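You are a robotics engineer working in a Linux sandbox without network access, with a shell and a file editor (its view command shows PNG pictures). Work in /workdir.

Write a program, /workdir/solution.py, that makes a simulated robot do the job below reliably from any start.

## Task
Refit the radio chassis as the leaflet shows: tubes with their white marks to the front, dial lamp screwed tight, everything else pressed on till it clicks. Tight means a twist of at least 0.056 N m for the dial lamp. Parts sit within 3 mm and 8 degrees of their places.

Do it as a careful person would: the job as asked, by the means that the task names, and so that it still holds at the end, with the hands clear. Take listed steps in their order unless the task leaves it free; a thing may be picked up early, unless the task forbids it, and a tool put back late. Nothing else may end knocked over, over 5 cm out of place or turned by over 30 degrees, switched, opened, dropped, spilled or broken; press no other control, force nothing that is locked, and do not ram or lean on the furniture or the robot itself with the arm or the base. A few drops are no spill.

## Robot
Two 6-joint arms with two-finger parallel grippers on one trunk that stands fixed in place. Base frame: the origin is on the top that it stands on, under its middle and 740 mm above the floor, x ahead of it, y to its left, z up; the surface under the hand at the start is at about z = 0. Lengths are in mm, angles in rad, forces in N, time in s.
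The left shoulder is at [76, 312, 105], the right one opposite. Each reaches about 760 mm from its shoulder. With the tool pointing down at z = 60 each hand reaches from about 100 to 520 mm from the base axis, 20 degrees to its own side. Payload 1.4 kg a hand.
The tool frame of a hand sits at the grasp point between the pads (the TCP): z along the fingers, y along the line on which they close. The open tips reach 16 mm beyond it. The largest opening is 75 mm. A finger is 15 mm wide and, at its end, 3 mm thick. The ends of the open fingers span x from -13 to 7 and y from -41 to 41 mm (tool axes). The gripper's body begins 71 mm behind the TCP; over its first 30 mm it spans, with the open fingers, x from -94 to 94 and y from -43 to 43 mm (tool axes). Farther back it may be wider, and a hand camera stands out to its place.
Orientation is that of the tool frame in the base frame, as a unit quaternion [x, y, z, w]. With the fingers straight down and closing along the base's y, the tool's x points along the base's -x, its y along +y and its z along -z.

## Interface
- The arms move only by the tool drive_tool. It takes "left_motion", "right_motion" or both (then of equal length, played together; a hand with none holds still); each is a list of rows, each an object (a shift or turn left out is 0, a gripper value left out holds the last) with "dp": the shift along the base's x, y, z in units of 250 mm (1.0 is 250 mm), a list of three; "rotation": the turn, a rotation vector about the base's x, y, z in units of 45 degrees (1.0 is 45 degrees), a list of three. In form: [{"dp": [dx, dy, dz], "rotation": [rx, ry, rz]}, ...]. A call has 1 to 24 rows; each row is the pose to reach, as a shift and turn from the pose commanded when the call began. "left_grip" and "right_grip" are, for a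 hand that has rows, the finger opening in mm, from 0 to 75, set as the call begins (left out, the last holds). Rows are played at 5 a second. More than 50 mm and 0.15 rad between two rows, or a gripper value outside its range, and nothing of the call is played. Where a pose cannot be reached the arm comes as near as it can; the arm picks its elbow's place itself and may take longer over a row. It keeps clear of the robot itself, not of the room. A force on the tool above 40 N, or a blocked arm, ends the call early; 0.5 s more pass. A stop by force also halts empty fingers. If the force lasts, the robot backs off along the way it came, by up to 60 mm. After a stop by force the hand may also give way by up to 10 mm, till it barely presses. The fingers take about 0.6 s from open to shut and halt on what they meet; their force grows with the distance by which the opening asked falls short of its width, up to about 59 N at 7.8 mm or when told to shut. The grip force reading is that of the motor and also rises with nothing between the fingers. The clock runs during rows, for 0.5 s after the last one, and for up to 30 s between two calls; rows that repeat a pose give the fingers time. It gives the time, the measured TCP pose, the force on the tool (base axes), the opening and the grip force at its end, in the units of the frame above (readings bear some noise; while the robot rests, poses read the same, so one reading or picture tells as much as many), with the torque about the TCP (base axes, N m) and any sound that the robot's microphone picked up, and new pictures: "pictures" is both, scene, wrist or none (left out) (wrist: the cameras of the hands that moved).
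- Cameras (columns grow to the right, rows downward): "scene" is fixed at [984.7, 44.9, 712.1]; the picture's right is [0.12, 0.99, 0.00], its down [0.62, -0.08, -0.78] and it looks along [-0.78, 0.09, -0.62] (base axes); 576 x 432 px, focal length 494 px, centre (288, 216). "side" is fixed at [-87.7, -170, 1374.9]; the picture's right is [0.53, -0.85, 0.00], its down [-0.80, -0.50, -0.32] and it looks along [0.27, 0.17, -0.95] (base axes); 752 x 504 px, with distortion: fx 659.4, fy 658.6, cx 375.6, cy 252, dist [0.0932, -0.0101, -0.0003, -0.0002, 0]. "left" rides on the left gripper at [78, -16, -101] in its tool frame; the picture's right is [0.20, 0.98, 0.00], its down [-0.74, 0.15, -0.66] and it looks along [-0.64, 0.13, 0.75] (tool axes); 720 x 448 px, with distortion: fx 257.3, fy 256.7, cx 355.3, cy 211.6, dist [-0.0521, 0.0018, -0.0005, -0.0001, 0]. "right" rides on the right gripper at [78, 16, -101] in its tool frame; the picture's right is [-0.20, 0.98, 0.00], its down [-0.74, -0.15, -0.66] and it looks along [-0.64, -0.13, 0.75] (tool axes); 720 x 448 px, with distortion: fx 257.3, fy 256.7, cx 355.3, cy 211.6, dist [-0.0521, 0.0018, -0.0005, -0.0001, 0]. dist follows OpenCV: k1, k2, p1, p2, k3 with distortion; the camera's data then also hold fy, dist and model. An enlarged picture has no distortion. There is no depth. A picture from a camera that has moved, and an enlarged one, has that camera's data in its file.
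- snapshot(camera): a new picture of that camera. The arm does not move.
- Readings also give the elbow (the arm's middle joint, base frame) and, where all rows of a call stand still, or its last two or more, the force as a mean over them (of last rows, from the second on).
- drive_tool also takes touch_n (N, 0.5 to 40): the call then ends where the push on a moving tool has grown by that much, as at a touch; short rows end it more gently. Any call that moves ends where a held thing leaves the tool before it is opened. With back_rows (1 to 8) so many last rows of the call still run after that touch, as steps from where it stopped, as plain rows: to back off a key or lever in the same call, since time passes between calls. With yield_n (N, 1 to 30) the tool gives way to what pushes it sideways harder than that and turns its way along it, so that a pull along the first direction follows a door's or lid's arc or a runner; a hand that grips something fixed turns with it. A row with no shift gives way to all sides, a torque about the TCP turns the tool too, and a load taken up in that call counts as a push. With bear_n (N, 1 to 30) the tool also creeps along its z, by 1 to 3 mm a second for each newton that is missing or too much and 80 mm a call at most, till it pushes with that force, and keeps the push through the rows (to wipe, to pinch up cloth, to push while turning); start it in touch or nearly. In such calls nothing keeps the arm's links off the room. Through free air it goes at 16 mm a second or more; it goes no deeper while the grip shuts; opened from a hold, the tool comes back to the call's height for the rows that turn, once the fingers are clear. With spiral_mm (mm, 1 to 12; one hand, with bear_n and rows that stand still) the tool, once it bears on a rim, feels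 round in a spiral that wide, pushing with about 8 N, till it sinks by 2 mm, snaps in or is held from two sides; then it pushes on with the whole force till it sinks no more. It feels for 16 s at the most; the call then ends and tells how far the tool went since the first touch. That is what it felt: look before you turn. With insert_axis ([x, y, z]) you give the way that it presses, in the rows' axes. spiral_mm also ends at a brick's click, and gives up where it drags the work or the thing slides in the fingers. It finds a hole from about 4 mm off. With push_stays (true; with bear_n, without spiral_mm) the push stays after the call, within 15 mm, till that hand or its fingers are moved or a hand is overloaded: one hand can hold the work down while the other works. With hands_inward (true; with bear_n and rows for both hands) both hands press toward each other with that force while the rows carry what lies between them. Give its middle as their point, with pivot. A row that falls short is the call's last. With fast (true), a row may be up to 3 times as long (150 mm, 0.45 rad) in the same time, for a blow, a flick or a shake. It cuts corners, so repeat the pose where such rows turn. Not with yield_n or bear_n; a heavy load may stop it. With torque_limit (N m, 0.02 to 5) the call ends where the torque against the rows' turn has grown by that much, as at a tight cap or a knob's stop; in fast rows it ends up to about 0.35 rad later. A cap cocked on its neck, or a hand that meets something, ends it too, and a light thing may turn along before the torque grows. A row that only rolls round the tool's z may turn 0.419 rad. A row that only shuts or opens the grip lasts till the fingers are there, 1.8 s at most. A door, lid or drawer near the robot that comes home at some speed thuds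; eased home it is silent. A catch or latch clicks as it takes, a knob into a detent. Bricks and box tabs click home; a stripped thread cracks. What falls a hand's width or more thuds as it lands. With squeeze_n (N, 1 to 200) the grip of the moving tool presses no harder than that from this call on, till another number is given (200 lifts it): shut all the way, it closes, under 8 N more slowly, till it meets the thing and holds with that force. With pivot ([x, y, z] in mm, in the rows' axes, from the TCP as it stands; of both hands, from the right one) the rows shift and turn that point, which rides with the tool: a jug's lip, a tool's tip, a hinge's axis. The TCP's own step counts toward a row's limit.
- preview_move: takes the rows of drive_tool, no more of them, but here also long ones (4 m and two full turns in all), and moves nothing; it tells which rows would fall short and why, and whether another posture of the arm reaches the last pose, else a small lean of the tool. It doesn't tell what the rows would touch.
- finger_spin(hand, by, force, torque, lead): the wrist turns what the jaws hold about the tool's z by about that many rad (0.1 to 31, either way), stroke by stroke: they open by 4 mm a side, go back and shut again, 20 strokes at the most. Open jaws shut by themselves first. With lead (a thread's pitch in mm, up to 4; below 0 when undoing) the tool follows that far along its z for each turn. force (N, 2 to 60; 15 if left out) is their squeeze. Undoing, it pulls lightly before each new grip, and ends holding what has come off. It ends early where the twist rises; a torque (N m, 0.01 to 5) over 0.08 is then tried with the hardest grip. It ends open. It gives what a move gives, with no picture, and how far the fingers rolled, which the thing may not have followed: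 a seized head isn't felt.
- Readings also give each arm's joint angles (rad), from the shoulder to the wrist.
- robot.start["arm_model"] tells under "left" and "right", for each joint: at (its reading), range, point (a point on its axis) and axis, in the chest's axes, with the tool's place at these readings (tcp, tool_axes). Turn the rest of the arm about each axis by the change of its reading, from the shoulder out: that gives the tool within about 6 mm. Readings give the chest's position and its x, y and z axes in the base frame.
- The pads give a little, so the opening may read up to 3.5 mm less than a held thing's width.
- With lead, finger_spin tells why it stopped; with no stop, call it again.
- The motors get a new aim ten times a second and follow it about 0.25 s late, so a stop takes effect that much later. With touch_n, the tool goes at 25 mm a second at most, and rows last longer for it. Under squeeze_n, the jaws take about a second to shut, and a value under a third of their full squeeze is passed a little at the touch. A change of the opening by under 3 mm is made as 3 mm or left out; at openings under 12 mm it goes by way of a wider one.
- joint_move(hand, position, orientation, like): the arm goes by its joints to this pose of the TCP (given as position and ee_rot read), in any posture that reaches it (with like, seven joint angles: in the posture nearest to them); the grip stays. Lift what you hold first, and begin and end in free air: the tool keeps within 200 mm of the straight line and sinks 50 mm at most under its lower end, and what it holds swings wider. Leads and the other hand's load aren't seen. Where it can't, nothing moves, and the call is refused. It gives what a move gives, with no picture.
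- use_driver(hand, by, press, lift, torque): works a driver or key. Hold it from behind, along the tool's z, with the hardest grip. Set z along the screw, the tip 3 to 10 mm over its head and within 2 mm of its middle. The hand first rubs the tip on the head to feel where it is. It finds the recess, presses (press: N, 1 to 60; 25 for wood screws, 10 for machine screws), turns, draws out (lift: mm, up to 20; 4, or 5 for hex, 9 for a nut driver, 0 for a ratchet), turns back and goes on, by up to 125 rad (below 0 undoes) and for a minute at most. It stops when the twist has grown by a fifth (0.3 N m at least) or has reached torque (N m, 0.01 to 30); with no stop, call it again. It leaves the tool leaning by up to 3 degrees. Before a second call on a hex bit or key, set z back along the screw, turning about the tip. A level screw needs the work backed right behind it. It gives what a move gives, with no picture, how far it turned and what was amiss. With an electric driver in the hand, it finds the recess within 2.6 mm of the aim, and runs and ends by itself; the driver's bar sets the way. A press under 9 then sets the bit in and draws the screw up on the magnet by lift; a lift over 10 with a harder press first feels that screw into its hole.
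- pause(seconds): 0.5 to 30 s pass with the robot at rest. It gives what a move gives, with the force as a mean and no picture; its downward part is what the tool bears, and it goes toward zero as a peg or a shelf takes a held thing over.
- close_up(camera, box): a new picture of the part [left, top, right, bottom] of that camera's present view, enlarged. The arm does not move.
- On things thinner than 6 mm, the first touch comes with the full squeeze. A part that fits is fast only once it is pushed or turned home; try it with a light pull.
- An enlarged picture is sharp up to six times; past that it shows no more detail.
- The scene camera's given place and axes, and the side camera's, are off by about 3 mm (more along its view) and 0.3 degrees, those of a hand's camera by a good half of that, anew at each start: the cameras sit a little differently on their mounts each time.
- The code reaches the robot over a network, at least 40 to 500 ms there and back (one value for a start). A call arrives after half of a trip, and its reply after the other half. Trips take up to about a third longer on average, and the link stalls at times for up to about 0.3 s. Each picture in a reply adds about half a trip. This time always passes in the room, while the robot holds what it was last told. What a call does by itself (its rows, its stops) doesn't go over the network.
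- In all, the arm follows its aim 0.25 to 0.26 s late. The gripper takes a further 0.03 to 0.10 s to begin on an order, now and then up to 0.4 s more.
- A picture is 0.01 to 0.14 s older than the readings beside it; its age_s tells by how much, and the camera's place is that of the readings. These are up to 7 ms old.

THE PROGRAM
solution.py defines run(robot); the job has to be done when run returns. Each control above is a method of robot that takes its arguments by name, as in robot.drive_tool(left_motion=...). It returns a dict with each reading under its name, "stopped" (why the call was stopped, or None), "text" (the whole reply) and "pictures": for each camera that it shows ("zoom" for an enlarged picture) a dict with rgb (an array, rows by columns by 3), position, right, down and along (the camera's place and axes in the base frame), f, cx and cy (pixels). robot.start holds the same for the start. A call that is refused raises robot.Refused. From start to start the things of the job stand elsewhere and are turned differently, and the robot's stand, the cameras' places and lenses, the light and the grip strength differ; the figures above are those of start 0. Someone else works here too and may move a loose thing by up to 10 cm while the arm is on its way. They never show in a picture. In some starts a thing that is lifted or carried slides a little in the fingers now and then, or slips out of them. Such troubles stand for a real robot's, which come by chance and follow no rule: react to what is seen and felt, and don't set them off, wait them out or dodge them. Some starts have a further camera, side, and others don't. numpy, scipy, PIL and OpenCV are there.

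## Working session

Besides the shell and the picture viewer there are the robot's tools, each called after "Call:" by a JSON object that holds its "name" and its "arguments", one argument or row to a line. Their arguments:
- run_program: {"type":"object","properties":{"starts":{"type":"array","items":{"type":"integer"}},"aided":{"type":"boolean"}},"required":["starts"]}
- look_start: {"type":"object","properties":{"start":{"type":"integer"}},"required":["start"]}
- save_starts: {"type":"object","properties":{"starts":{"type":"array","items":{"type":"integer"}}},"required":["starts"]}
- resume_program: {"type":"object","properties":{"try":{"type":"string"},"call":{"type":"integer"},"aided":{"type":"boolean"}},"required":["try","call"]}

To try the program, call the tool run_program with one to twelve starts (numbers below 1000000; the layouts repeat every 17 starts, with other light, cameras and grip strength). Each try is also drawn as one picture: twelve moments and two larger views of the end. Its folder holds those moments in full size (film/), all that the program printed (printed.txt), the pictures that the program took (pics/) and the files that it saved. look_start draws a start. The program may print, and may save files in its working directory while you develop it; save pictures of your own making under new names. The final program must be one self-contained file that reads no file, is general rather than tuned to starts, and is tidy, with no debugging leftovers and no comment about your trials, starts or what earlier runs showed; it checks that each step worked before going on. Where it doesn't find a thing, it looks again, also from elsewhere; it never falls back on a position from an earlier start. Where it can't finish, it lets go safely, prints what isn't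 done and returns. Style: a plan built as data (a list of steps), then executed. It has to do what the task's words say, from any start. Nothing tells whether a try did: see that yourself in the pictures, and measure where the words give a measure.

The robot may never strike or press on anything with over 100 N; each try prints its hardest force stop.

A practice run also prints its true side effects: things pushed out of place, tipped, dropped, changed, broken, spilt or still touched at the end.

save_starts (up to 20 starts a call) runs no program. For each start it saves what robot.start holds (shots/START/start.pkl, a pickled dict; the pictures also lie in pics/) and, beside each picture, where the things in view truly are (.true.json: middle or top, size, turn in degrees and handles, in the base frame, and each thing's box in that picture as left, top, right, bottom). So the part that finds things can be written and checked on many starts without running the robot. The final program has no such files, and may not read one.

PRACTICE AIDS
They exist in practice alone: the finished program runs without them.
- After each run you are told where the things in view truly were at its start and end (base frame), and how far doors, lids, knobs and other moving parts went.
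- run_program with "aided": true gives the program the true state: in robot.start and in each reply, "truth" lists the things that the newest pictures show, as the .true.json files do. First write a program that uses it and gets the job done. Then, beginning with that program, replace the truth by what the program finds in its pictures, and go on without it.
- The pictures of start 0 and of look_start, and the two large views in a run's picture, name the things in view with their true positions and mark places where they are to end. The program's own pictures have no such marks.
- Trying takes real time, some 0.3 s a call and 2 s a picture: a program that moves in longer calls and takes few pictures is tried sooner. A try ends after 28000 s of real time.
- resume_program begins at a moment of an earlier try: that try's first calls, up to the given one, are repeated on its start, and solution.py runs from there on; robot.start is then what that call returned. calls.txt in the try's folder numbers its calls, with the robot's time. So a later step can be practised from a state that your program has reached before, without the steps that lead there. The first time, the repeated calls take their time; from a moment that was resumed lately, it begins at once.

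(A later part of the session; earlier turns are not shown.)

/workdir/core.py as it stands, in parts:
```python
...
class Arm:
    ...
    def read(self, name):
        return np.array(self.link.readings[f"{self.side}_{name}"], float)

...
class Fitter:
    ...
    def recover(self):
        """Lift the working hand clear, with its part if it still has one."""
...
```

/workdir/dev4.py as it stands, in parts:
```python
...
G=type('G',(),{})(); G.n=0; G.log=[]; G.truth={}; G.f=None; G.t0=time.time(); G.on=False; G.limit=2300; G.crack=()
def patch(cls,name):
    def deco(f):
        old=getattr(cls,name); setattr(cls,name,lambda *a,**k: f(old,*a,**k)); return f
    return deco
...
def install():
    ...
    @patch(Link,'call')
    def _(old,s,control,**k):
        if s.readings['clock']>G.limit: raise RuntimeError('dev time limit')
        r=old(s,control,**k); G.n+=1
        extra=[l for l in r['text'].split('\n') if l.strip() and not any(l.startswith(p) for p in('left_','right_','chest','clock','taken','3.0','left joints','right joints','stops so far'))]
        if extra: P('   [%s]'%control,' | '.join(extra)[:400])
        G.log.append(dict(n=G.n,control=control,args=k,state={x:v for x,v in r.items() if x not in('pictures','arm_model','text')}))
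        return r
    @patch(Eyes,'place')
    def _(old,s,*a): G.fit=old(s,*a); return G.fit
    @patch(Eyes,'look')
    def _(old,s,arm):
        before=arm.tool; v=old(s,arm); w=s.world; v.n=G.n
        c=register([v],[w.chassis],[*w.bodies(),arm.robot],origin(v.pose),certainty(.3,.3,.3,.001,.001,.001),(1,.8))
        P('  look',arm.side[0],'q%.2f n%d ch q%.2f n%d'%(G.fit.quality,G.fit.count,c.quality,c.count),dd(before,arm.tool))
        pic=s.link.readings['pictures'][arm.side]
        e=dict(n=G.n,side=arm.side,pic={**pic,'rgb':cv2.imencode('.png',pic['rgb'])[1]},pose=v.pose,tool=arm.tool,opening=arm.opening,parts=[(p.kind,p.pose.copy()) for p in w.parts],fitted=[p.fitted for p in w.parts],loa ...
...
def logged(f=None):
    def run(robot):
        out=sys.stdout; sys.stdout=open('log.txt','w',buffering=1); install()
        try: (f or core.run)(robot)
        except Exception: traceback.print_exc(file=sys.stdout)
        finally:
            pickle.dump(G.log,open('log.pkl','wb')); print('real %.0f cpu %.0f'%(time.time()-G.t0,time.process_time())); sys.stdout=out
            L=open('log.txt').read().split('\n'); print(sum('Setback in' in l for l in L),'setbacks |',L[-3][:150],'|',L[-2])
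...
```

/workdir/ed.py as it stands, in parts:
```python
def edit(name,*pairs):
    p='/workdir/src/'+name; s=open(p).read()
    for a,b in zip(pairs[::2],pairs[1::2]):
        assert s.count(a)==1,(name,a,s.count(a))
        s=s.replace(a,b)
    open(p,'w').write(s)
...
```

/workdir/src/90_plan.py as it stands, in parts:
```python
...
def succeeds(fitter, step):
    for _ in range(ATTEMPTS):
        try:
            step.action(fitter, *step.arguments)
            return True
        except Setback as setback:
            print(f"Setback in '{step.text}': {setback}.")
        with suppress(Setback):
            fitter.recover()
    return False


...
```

```bash
cd /workdir; cat src/50_motion.py src/65_plan.py
```

```text
# ---------------------------------------------------------------- moving an arm

FAST, BRISK, SLOW = 1.0, 0.4, 0.12  # shares of the longest row
ROW_SHIFT, ROW_TURN = 40.0, 0.115
MOST_LAG = 118.0  # an arm that is held back farther from its aim counts as blocked

# By how much each joint must aim ahead, backwards and forwards, to move against its friction.
LEAD = np.array([(-0.38, -1.1, -1.17, -0.75, -0.62, -0.5), (0.38, 0.92, 0.68, 0.78, 0.62, 0.5)]) * DEG


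class Setback(Exception):
    """A move did not go as planned; the step starts again from what is seen."""


class Link:
    """The robot, its latest readings and what it has heard."""

    def __init__(self, robot):
        self.robot, self.readings, self.sounds = robot, robot.start, ""

    @property
    def clicked(self):
        """Whether something has snapped in and not come out again."""
        return self.sounds.rfind("snap") > self.sounds.rfind("pop")

    def call(self, control, **arguments):
        try:
            reply = getattr(self.robot, control)(**arguments)
        except self.robot.Refused as refusal:
            raise Setback(f"{control} was refused: {refusal}") from refusal
        self.readings = {**self.readings, **reply}
        self.sounds += str(reply.get("heard", ""))
        return reply


def deflection(q, point, force):
    """How far beyond q the soft joints must aim to press with this force at a point of the tool's frame."""
    return jacobian(q, point) @ np.asarray(force, float) / (1000 * STIFFNESS)


def lag(q, aim):
    return norm(origin(link_frames(aim)[6]) - origin(link_frames(q)[6]))


def leading(q, way):
    """The aim at which the joints come to q when they move this way."""
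    return q + LEAD.mean(0) + way * (LEAD[1] - LEAD[0]) / 2


def backed_off(tool, distance):
    """The tool moved as steeply upward as it can without sweeping its fingers sideways."""
    across = tool[..., :3, 1]
    return frame(origin(tool) + distance * unit((0, 0, 1) - across * across[..., 2:]), tool[..., :3, :3])


class Arm:
    def __init__(self, link, side):
        self.link, self.side = link, side
        self.aim, self.rest = self.q, np.array([0.95 * SIDES[side], -0.45, 0.1, -0.25, 0, 0])
        camera = camera_pose(link.readings["pictures"][side])
        self.model = ArmModel(side, inverse(FEET[side] @ link_frames(self.q)[6]) @ camera)
        self.trim = np.eye(4)  # what the last picture showed to be left of the model's error
        self.palm = palm_points(side)
        self.robot = Body(robot_shape(SIDES[side]), np.eye(4))
        self.load, self.grasp = None, None  # the held part, and the tool's pose in its frame
        self.first_grasp = None  # that pose as it was when the part was taken or last slid

    def read(self, name):
        return np.array(self.link.readings[f"{self.side}_{name}"], float)

    @property
    def q(self):
        q = self.read("joint angles")[[0, 1, 3, 4, 5, 6]] - np.array([0, 0, 1, 1, 1, 0]) * np.pi / 2
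        return q * (-1, 1, 1, 1, -1, -1) if self.side == "left" else q

    @property
    def opening(self):
        return float(self.read("grip_width"))

    @property
    def empty(self):
        return self.opening < 3.5

    @property
    def parked(self):
        return np.abs(self.q - self.rest).max() < 0.1

    @property
    def strain(self):
        return STIFFNESS * (self.q - self.aim)

    @property
    def tool(self):
        return self.trim @ self.model.tool(self.q, self.strain)

    @property
    def tip(self):
        """The lower end of the held part, in the tool's frame."""
        return origin(inverse(self.grasp))

    def solve(self, tool):
        return self.model.joints(inverse(self.trim) @ tool)

    def joints(self, tool):
        return self.model.joints(inverse(self.trim) @ tool, self.strain)[0]

    def clearance(self, q, bodies, opening, grasp=None, enough=17):
        """How far the hand, the forearm and the load stay from the bodies, beyond what each needs."""
        tools, links = self.trim @ self.model.tool(q), link_frames(q)
        pieces = [(apply(tools, finger_points(opening)), 0), (apply(tools, self.palm), 5)]
        if grasp is not None:
            pieces.append((apply(tools @ inverse(grasp), self.load.shape.skin(12)), 0))
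        spine = np.concatenate([apply(links[2], FOREARM), apply(links[3], WRIST)], -2)
        pieces.append((apply(self.model.base(self.model.terms), spine), 42))
        gaps = [distance_to([*bodies, self.robot], points, need + enough).min(-1) - need for points, need in pieces]
        return np.min([*gaps, self_clearance(self.side, q)], 0)

    def commanded(self, q):
        return self.model.foot @ link_frames(q)[6]

    def play(self, aims, grip=None, **options):
        """Send joint aims as rows of the tool's pose."""
        aims = np.clip(aims, JOINT_LOW + 0.012, JOINT_HIGH - 0.012)
        while len(aims):
            batch, aims = np.split(self.split(np.vstack([self.aim, aims])), [24])
            steps = difference(self.commanded(self.aim), self.commanded(batch))
            arguments = {f"{self.side}_motion": [
                {"dp": (step[:3] / 250).tolist(), "rotation": (step[3:] / (45 * DEG)).tolist()} for step in steps]}
            if grip is not None:
                arguments[f"{self.side}_grip"] = float(grip)
            reply = self.link.call("drive_tool", **arguments, **options)
            self.aim = batch[-1]
            if self.load:
                self.load.pose = self.tool @ inverse(self.grasp)
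            if reply["stopped"] or "out of reach" in reply["text"]:
                self.aim = leading(self.q, 0)
                self.resync()
                if reply["stopped"] or lag(self.q, batch[-1]) > 20:
                    raise Setback(reply["stopped"] or "a pose was out of reach")

    def split(self, aims):
        """The aims after the first, with more put in wherever a row would be too long."""
        tools = self.commanded(aims)
        steps = difference(tools[:-1], tools[1:])
        counts = np.ceil(np.maximum(norm(steps[:, :3]) / 47, norm(steps[:, 3:]) / 0.14) + 1e-6).astype(int)
        return np.vstack([np.linspace(a, b, n + 1)[1:] for a, b, n in zip(aims, aims[1:], counts)])

    def paced(self, path, pace):
        """Points of a dense joint path, one for each row, starting and ending gently."""
        tools = self.commanded(path)
        steps = difference(tools[:-1], tools[1:])
        cost = np.maximum(norm(steps[:, :3]) / ROW_SHIFT, norm(steps[:, 3:]) / ROW_TURN) / pace
        done = np.r_[0, np.cumsum(cost + 1e-9)]
        rows = np.arange(np.ceil(done[-1] + 0.5 + (pace > SLOW)))
        ramp = np.minimum(np.minimum((rows + 1) / 2, (len(rows) - rows) / 3), 1)
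        marks = np.cumsum(ramp) / ramp.sum() * done[-1]
        return stack(*[np.interp(marks, done, column) for column in path.T])

    def follow(self, legs, pace, **options):
        """Move along dense joint paths, aiming ahead of them by what friction takes."""
        rows = np.vstack([self.paced(leg, pace) for leg in legs])
        way = np.clip(np.diff(np.vstack([legs[0][:1], rows]), axis=0) / (0.03 * DEG), -1, 1)
        aims = leading(rows, way)
        self.play(np.vstack([aims, aims[-1]]), **options)

    def line(self, *tools, pace=BRISK):
        shares = np.linspace(0, 1, 20)
        self.follow([self.joints(blend(a, b, shares)) for a, b in zip((self.tool, *tools), tools)], pace)

    def rise(self, height):
        self.line(shift(z=height) @ self.tool if self.load else backed_off(self.tool, height))

    def resync(self):
        """Set the commanded pose to the aim outright; rows only shift it, so what they fell short by stays in it."""
        pose = self.commanded(self.aim)
        with suppress(Setback):
            self.link.call("joint_move", hand=self.side, position=origin(pose).tolist(),
                           orientation=Rotation.from_matrix(pose[:3, :3]).as_quat().tolist(),
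                           like=self.read("joint angles").tolist())

    def grip(self, opening, rows=1, **options):
        self.play(np.array([self.aim] * rows), grip=opening, **options)

    def align(self, point, target, tolerance, tries=6):
        """Bring a point of the tool's frame over the target with the joints that have the least friction."""
        for attempt in range(tries + 1):
            miss = (target - apply(self.tool, point))[:2]
            if norm(miss) < tolerance or attempt == tries:
                return norm(miss)
            levers = jacobian(self.q, point)[:, :2] * np.array([1, 0, 0, 1, 1, 0])[:, None]
            change = np.linalg.lstsq(levers.T, miss, rcond=None)[0]
            change *= np.abs(change) * norm(levers) > 0.2
            self.play(np.array([leading(self.q + change, np.sign(change))] * 2))

    def sink(self, point, height):
        """Lower a point of the tool's frame to this height with the shoulder alone."""
        way = np.array([0, 1, 0, 0, 0, 0])
        change = way * (height - apply(self.tool, point)[2]) / jacobian(self.q, point)[1, 2]
        self.ease(leading(self.q + change, way))

    def press(self, tool, force):
        """Aim for this pose and bear down on the held part's lower end with this force."""
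        q = self.joints(tool)
        beyond = deflection(q, self.tip, (0, 0, -force))
        self.ease(leading(q + beyond * min(1, MOST_LAG / lag(self.q, q + beyond)), 0))

    def relax(self):
        self.ease(leading(self.q, 0))

    def ease(self, aim):
        self.play(np.vstack([np.linspace(self.aim, aim, 4)[1:], aim, aim]))
# ---------------------------------------------------------------- choosing grasps and paths

PITCHES = np.arange(-140, 141, 10) * DEG  # between the tool and the part's axis; above 0 the camera sees its side
SPINS = np.arange(24) * 15 * DEG
FINGER_GAP = 5  # room between an open finger and the part
CARRY_COST, RESCUE_COST = 4.0, 12.0

Carry = namedtuple("Carry", "arm hold grasp seat goal final cost")
NO_CARRY = Carry(*[None] * 6, np.inf)

# poses: a place, by the part's turn about its own axis; ahead: the cost of the carries that follow from there.
# costs: that and the cost of each grasp there; fair: a total cost at which no later station is worth trying.
Station = namedtuple("Station", "poses final costs ahead fair")


def grasp_at(height, depth, pitch, spin):
    return turn("z", spin) @ shift(z=height) @ turn("y", -pitch) @ HAND_DOWN @ shift(z=-depth)


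@lru_cache(None)
def grasps(kind):
    """The tool's poses in a part's frame, by hold, pitch and spin."""
    height, depth, _ = np.array(KINDS[kind].holds).T[:, :, None, None]
    return grasp_at(height, depth, PITCHES[:, None], SPINS)


def lift_of(part, pose):
    """How far above this pose the part, or the open hand around it, starts and ends a journey."""
    if lean(pose) > 45 * DEG:
        return 42
    on_chassis = origin(pose)[2] > PLATE - 3
    return max(part.shape.high[2] - part.spec.holds[0][0] + 25, on_chassis * (part.spec.gates[0] + 20 - origin(pose)[2]))


def hand_costs(arm, world, part, poses, holding, opening, push=0):
    """How awkward it is to hold the part at these poses with these grasps; infinite where it cannot be done."""
    tools = poses @ holding
    lift = lift_of(part, poses.reshape(-1, 4, 4)[0])
    (q, _), room = arm.model.joints(np.array([tools, backed_off(tools, lift)]))
    pressing = q + deflection(q, origin(inverse(holding)), (0, 0, -push))
    room = np.minimum(room.min(0), joint_room(pressing) + 0.04)
    usable = (room > (0.01 if arm.load else 0.04)) & (tools[:, 2, 2] < -0.3)
    usable &= lag(q, pressing) < 1.15 * MOST_LAG
    costs = np.where(usable, 0.5 * (1 + tools[:, 2, 2]) + (np.maximum(0.25 - room, 0) / 0.2) ** 2, np.inf)
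    costs += (np.maximum(lag(q, pressing) - 85, 0) / 20) ** 2 + world.mistrust(arm, tools)
    if usable.any():
        gap = arm.clearance(q[usable], world.bodies(part), opening, enough=8)
        tightness = 2 * (1 - gap / 8) ** 2 + 1.5 * np.maximum(2 - gap, 0)
        costs[usable] += np.where(gap > (-2.5 if arm.load else 0), tightness, np.inf)
    return costs


def grasp_costs(arms, world, part, pose, seating=False):
    """The cost of each grasp at this pose: by the part's turn about its own axis, arm, hold, pitch and spin."""
    table = grasps(part.kind)
    costs = np.full((len(arms), *table.shape[:3]), np.inf, np.float32)
    for arm, arm_costs in zip(arms, costs):
        for hold, (_, _, width) in enumerate(part.spec.holds):
            down = (pose @ table[hold])[..., 2, 2] < -0.3
            arm_costs[hold][down] = 0.2 * hold + hand_costs(
                arm, world, part, pose, table[hold][down], width + 2 * FINGER_GAP, seating * part.spec.push)
    costs += seating * ((PITCHES[:, None] - 15 * DEG) / (25 * DEG)) ** 2
    return np.stack([np.roll(costs, -k, -1) for k in range(len(SPINS))])


def stations(arms, world, part, seat, due):
    """Where the part may be brought: its seat if it is due, then places to take it anew, ever more carries away."""
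    table = grasp_costs(arms, world, part, seat, True)[:1 if part.keyed else None]
    if np.isinf(table).all():
        raise Setback(f"no hand has room at the place of the {part.spec.name}")
    if due:
        yield Station(seat @ turn("z", SPINS[:len(table)]), origin(seat)[2] > RACK, table, 0, CARRY_COST + 2)
    onward = table.min(0)
    for carries, rests in enumerate([world.upright_rests, world.lying_rests, world.upright_rests], 1):
        before, rests = onward, rests(part)
        detours = [(norm(origin(rest) - part.middle) + norm(origin(rest) - origin(seat))) / 1000 for rest in rests]
        for tried, i in enumerate(np.argsort(detours), 1):
            table = grasp_costs(arms, world, part, rests[i])
            ahead = (table + before).min((1, 2, 3, 4)) + CARRY_COST + detours[i]
            table += ahead.reshape(-1, 1, 1, 1, 1)
            onward = np.minimum(onward, table.min(0))
            fair = CARRY_COST * carries + (1 + 0.1 * tried if tried < len(rests) else CARRY_COST + 2)
            yield Station(rests[i] @ turn("z", SPINS), False, table, ahead, fair)


def plan_carry(arms, world, part, seat, due):
    """The next carry on the part's way to its seat."""
    picking, best = grasp_costs(arms, world, part, part.pose)[0], NO_CARRY
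    for station in stations(arms, world, part, seat, due) if np.isfinite(picking).any() else []:
        costs = picking + station.costs
        spin, arm, *grasp = np.unravel_index(costs.argmin(), costs.shape)
        if costs.min() < best.cost:
            best = Carry(arms[arm], part.spec.holds[grasp[0]], grasps(part.kind)[tuple(grasp)], seat,
                         station.poses[spin], station.final, costs.min())
        if best.cost < station.fair:
            break
    return best


def rescue_costs(arm, world, part, span, twist, samples):
    """The grasps for rows of height, depth, pitch, spin and offset between the fingers, and what each costs."""
    height, depth, pitch, spin, offset = samples.T
    centred = grasp_at(height, depth, pitch, spin) @ turn("z", twist)
    tools, table, costs = part.pose @ centred, centred @ shift(y=offset), np.full(len(samples), np.inf)
    fair = np.flatnonzero((tools[:, 2, 2] < -0.5) & (np.abs(tools[:, 2, 1]) < 0.6))[:4000]
    if len(fair):
        fingers = apply(centred[fair], finger_points(span)).reshape(-1, 3)
        closing = part.shape.distance(fingers, 1).reshape(len(fair), -1).min(1) > -0.8
        costs[fair] = np.where(closing, hand_costs(arm, world, part, part.pose, table[fair], span + 2 * FINGER_GAP), np.inf)
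    return table, costs + (np.maximum(depth - 6, 0) / 4) ** 2 + (offset / 5) ** 2 + (height / part.shape.high[2] - 0.6) ** 2


def plan_rescue(arms, world, part, seat):
    """Any grasp that gets a part out of a tight place: with the fingertips, by wedging it aside, or end to end."""
    length, random, best = part.shape.high[2], np.random.default_rng(len(world.failed_tools)), NO_CARRY
    ways = [(width, 0, (low, 2, PITCHES[0], -4, -8), (high, 12, PITCHES[-1], 4, 8))
            for width, low, high in part.spec.barrels]
    ways += [(length, twist * DEG, (length / 2, 2, 60 * DEG, -4, -2), (length / 2, 12, 100 * DEG, 4, 2))
             for twist in (90, -90) if length < 45]
    for arm, (span, twist, low, high) in product(arms, ways):
        samples = random.uniform(low, high, (30000, 5))
        for scatter in np.outer((0.08, 0.03, 0), np.subtract(high, low)):
            table, costs = rescue_costs(arm, world, part, span, twist, samples)
            i = costs.argmin()
            if RESCUE_COST + costs[i] < best.cost:
                best = Carry(arm, (*samples[i, :2], span), table[i], seat, None, False, RESCUE_COST + costs[i])
            samples = random.normal(samples[i], scatter * (1, 2, 0.5, 0.5, 2), (800, 5)).clip(low, high)
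    return best


def replan_carry(arms, world, carry):
    """The carry, with another goal if it has none or the part has slid so that its goal is out of reach."""
    def costs(goals, final):
        return hand_costs(arm, world, part, goals, arm.grasp, carry.hold[2] + 2 * FINGER_GAP, final * part.spec.push)

    arm, part, best = carry.arm, carry.arm.load, NO_CARRY
    if carry.goal is not None and np.isfinite(costs(carry.goal[None], carry.final)).all():
        return carry
    for station in stations(arms, world, part, carry.seat, carry.final):
        total = costs(station.poses, station.final) + np.minimum(station.ahead, 2 * RESCUE_COST)
        if total.min() < best.cost:
            best = carry._replace(goal=station.poses[total.argmin()], final=station.final, cost=total.min())
        if best.cost < station.fair:
            break
    if best is NO_CARRY:
        raise Setback(f"there is no place in reach for the {part.spec.name}")
    return best


def plan_twist(arms, world, part):
    """The arm and the first grasp of the longest stroke about the part's axis, and the angle of that stroke."""
    hold, options = part.spec.holds[-1], []
    for arm in arms:
        for holding in grasps(part.kind)[-1, np.abs(PITCHES - 5 * DEG) < 20 * DEG]:
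            ends = hand_costs(arm, world, part, part.pose, holding, hold[2] + 2 * FINGER_GAP)
            q, room = arm.model.joints(part.pose @ holding)
            free = (room > 0.07) & (arm.clearance(q, world.bodies(part), hold[2] + 20) > 3)
            for first, steps in zip(*grid(np.flatnonzero(np.isfinite(ends)), np.arange(2, 13))):
                way = (first - np.arange(steps + 1)) % len(SPINS)
                if free[way].all() and np.abs(np.diff(q[way, 5])).max() < 1:
                    cost = ends[way[[0, -1]]].mean() + 24 / steps + 40 * (1 + holding[0, 2, 2])
                    options.append((Carry(arm, hold, holding[first], part.pose, part.pose, True, cost), SPINS[steps]))
    if not options:
        raise Setback(f"no hand has room to turn the {part.spec.name}")
    return min(options, key=lambda option: option[0].cost)


def plan_path(arm, bodies, goal, opening):
    """Straight legs in joint space from where the arm is to the goal, as clear of everything as can be."""
    start, grasp = arm.q, arm.grasp if arm.load else None

    def ways_out(q):
        up, back = grid((30, 70, 120, 180), (0, 70))
        moves = shift(-back * np.cos(q[0]), -back * np.sin(q[0]), up)
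        lifted = arm.solve(moves @ arm.trim @ arm.model.tool(q))[0].clip(JOINT_LOW + 0.09, JOINT_HIGH - 0.09)
        lifted[:, 2] = np.maximum(lifted[:, 2], STRETCHED - 0.1)
        return [q, *lifted, np.r_[q[0], arm.rest[1:5], q[5]]]

    def dense(a, b):
        return np.linspace(a, b, 2 + int(np.abs(b - a) @ (500, 450, 400, 300, 230, 110) / 14))

    ends = np.array([start, goal])
    end_points, end_gaps = origin(arm.model.tool(ends)), arm.clearance(ends, bodies, opening, grasp)

    @lru_cache(None)
    def shortfall(i, j):
        path = dense(stops[i], stops[j])
        away = norm(origin(arm.model.tool(path))[:, None] - end_points)
        wanted = np.minimum((end_gaps - 2 + 0.25 * away).min(1), 16)
        return max(0, (wanted - arm.clearance(path, bodies, opening, grasp)).max())

    stops = ways_out(start) + ways_out(goal)
    count = len(stops) // 2
    routes = [[(a, b) for a, b in ((0, i), (i, count + j), (count + j, count)) if a != b]
              for i in range(count) for j in range(count)]
    routes.sort(key=lambda route: sum(len(dense(stops[a], stops[b])) + 3 for a, b in route))
    route = next((route for route in routes if not any(shortfall(*leg) for leg in route)), None)
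    route = route or min(routes, key=lambda route: max(shortfall(*leg) for leg in route))
    if max(shortfall(*leg) for leg in route) > 12:
        raise Setback("there is no free path")
    return [dense(stops[a], stops[b]) for a, b in route]


def plan_viewpoint(arm, world, unseen, target, distance, way, earlier):
    """The cost and the joint angles of a look at the target about this way, unlike the earlier views."""
    bearing, tilt, roll, scale = grid(spread(0, 2 * np.pi, 0.5), np.arange(0, 61, 12) * DEG,
                                      spread(0, 2 * np.pi, 0.4), (0.8, 1, 1.25))
    tools = turn("z", bearing) @ turn("y", -tilt) @ turn("z", roll - bearing) @ HAND_DOWN
    cameras = tools @ arm.model.camera_mount()
    sight = rotate(cameras, unit(np.array([[0, -0.35, 1]])))[:, 0]
    tools[:, :3, 3] = target - distance * scale[:, None] * sight - origin(cameras)
    q, room = arm.model.joints(tools)
    cost = 3 * (1 - sight @ unit(np.array(way))) + np.abs(scale - 1) + 0.15 * np.abs(q - arm.q).max(1)
    cost, bodies = cost + world.mistrust(arm, tools), world.bodies()
    for view in earlier:
        cost += 1.5 * np.exp(-(norm(unit(target - origin(view.pose)) - sight) / 0.35) ** 2)
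    best = np.argsort(np.where(room > 0.1, cost, np.inf))[:min(300, (room > 0.1).sum())]
    if len(best):
        rays = target - sight[best, None] * np.linspace(0.2 * distance, 0.8 * distance, 16)[:, None]
        free = arm.clearance(q[best], [*bodies, *unseen], 75) > 15
        free &= distance_to([*bodies, arm.robot], rays, 4).min(1) > 3
        if free.any():
            return cost[best[free][0]], q[best[free][0]]
    return np.inf, None
```

```bash
cd /workdir; cp -r src src_ctx9a; python3 - <<'E'
from ed import *
edit('90_plan.py','''        except Setback as setback:
            print(f"Setback in '{step.text}': {setback}.")
        with suppress(Setback):
            fitter.recover()''','''        except Exception as setback:  # whatever it was, the hand must still let go safely in the end
            print(f"Setback in '{step.text}': {setback}.")
        with suppress(Setback):
            fitter.recover()''')
s=open('dev4.py').read()
s=s.replace("raise RuntimeError('dev time limit')","raise DevStop('dev time limit')").replace("def patch(cls,name):","class DevStop(BaseException): pass\ndef patch(cls,name):",1)
s=s.replace("except Exception: traceback.print_exc(file=sys.stdout)","except (Exception,DevStop): traceback.print_exc(file=sys.stdout)")
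s=s.replace("    @patch(Eyes,'place')","""    @patch(Fitter,'recover')
    def _(old,s):
        e=sys.last_setback if hasattr(sys,'last_setback') else None
        old(s)
    oldsucc=core.succeeds
    def succ(fitter,step):
        def action(*a):
            try: return step.action(*a)
            except Setback: raise
            except Exception: print('UNEXPECTED'); traceback.print_exc(file=sys.stdout); raise
        return oldsucc(fitter,step._replace(action=action))
    core.succeeds=succ
    @patch(Eyes,'place')""",1)
s=s.replace("""    @patch(Fitter,'recover')
    def _(old,s):
        e=sys.last_setback if hasattr(sys,'last_setback') else None
        old(s)
""","")
open('dev4.py','w').write(s)
E
python3 build.py; python3 -c "import dev4; dev4.install(); print('ok')"; cat t76.py
```

```text
ok
"summary of a batch: big errors at hover, repeated attempts, odd texts"
import sys,glob,re,numpy as np
for run in sorted(glob.glob('runs/%s_*'%sys.argv[1])):
    L=open(run+'/log.txt').read().split('\n'); out=[]; kind=None; n=0
    for l in L:
        m=re.search(r'fit (\w+) q',l)
        if m: kind=m.group(1)
        if 'DELIVER' in l: n=0
        if ' hover ' in l:
            m=re.search(r'T\[(.*?)\]',l)
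            if m:
                d=np.array(m.group(1).split(),float)
                if np.abs(d).max()>2.5: out.append('%s:%s%s'%(l.split()[0],kind,d.astype(int).tolist()))
        if re.search(r' press (6|2) ',l):
            n+=1
            if n>1: out.append('%s:RETRY%d-%s'%(l.split()[0],n,kind))
        if 'Setback in' in l: out.append('<%s>'%l.split("': ")[1][:60])
        if 'leant' in l or 'SLID' in l or 'DOUBT' in l or 'Traceback' in l or 'pop' in l or 'crack' in l or 'thud' in l: out.append('{%s}'%' '.join(l.split()[:8]))
    t=[l.split()[1] for l in L if re.match(r' *\d+ +\d+ ',l)][-1]
    print(run[5:],'t',t,'carries',sum('TAKE' in l for l in L),L[-3][:40],'|',' '.join(out)[:int(sys.argv[2]) if len(sys.argv)>2 else 500])
```

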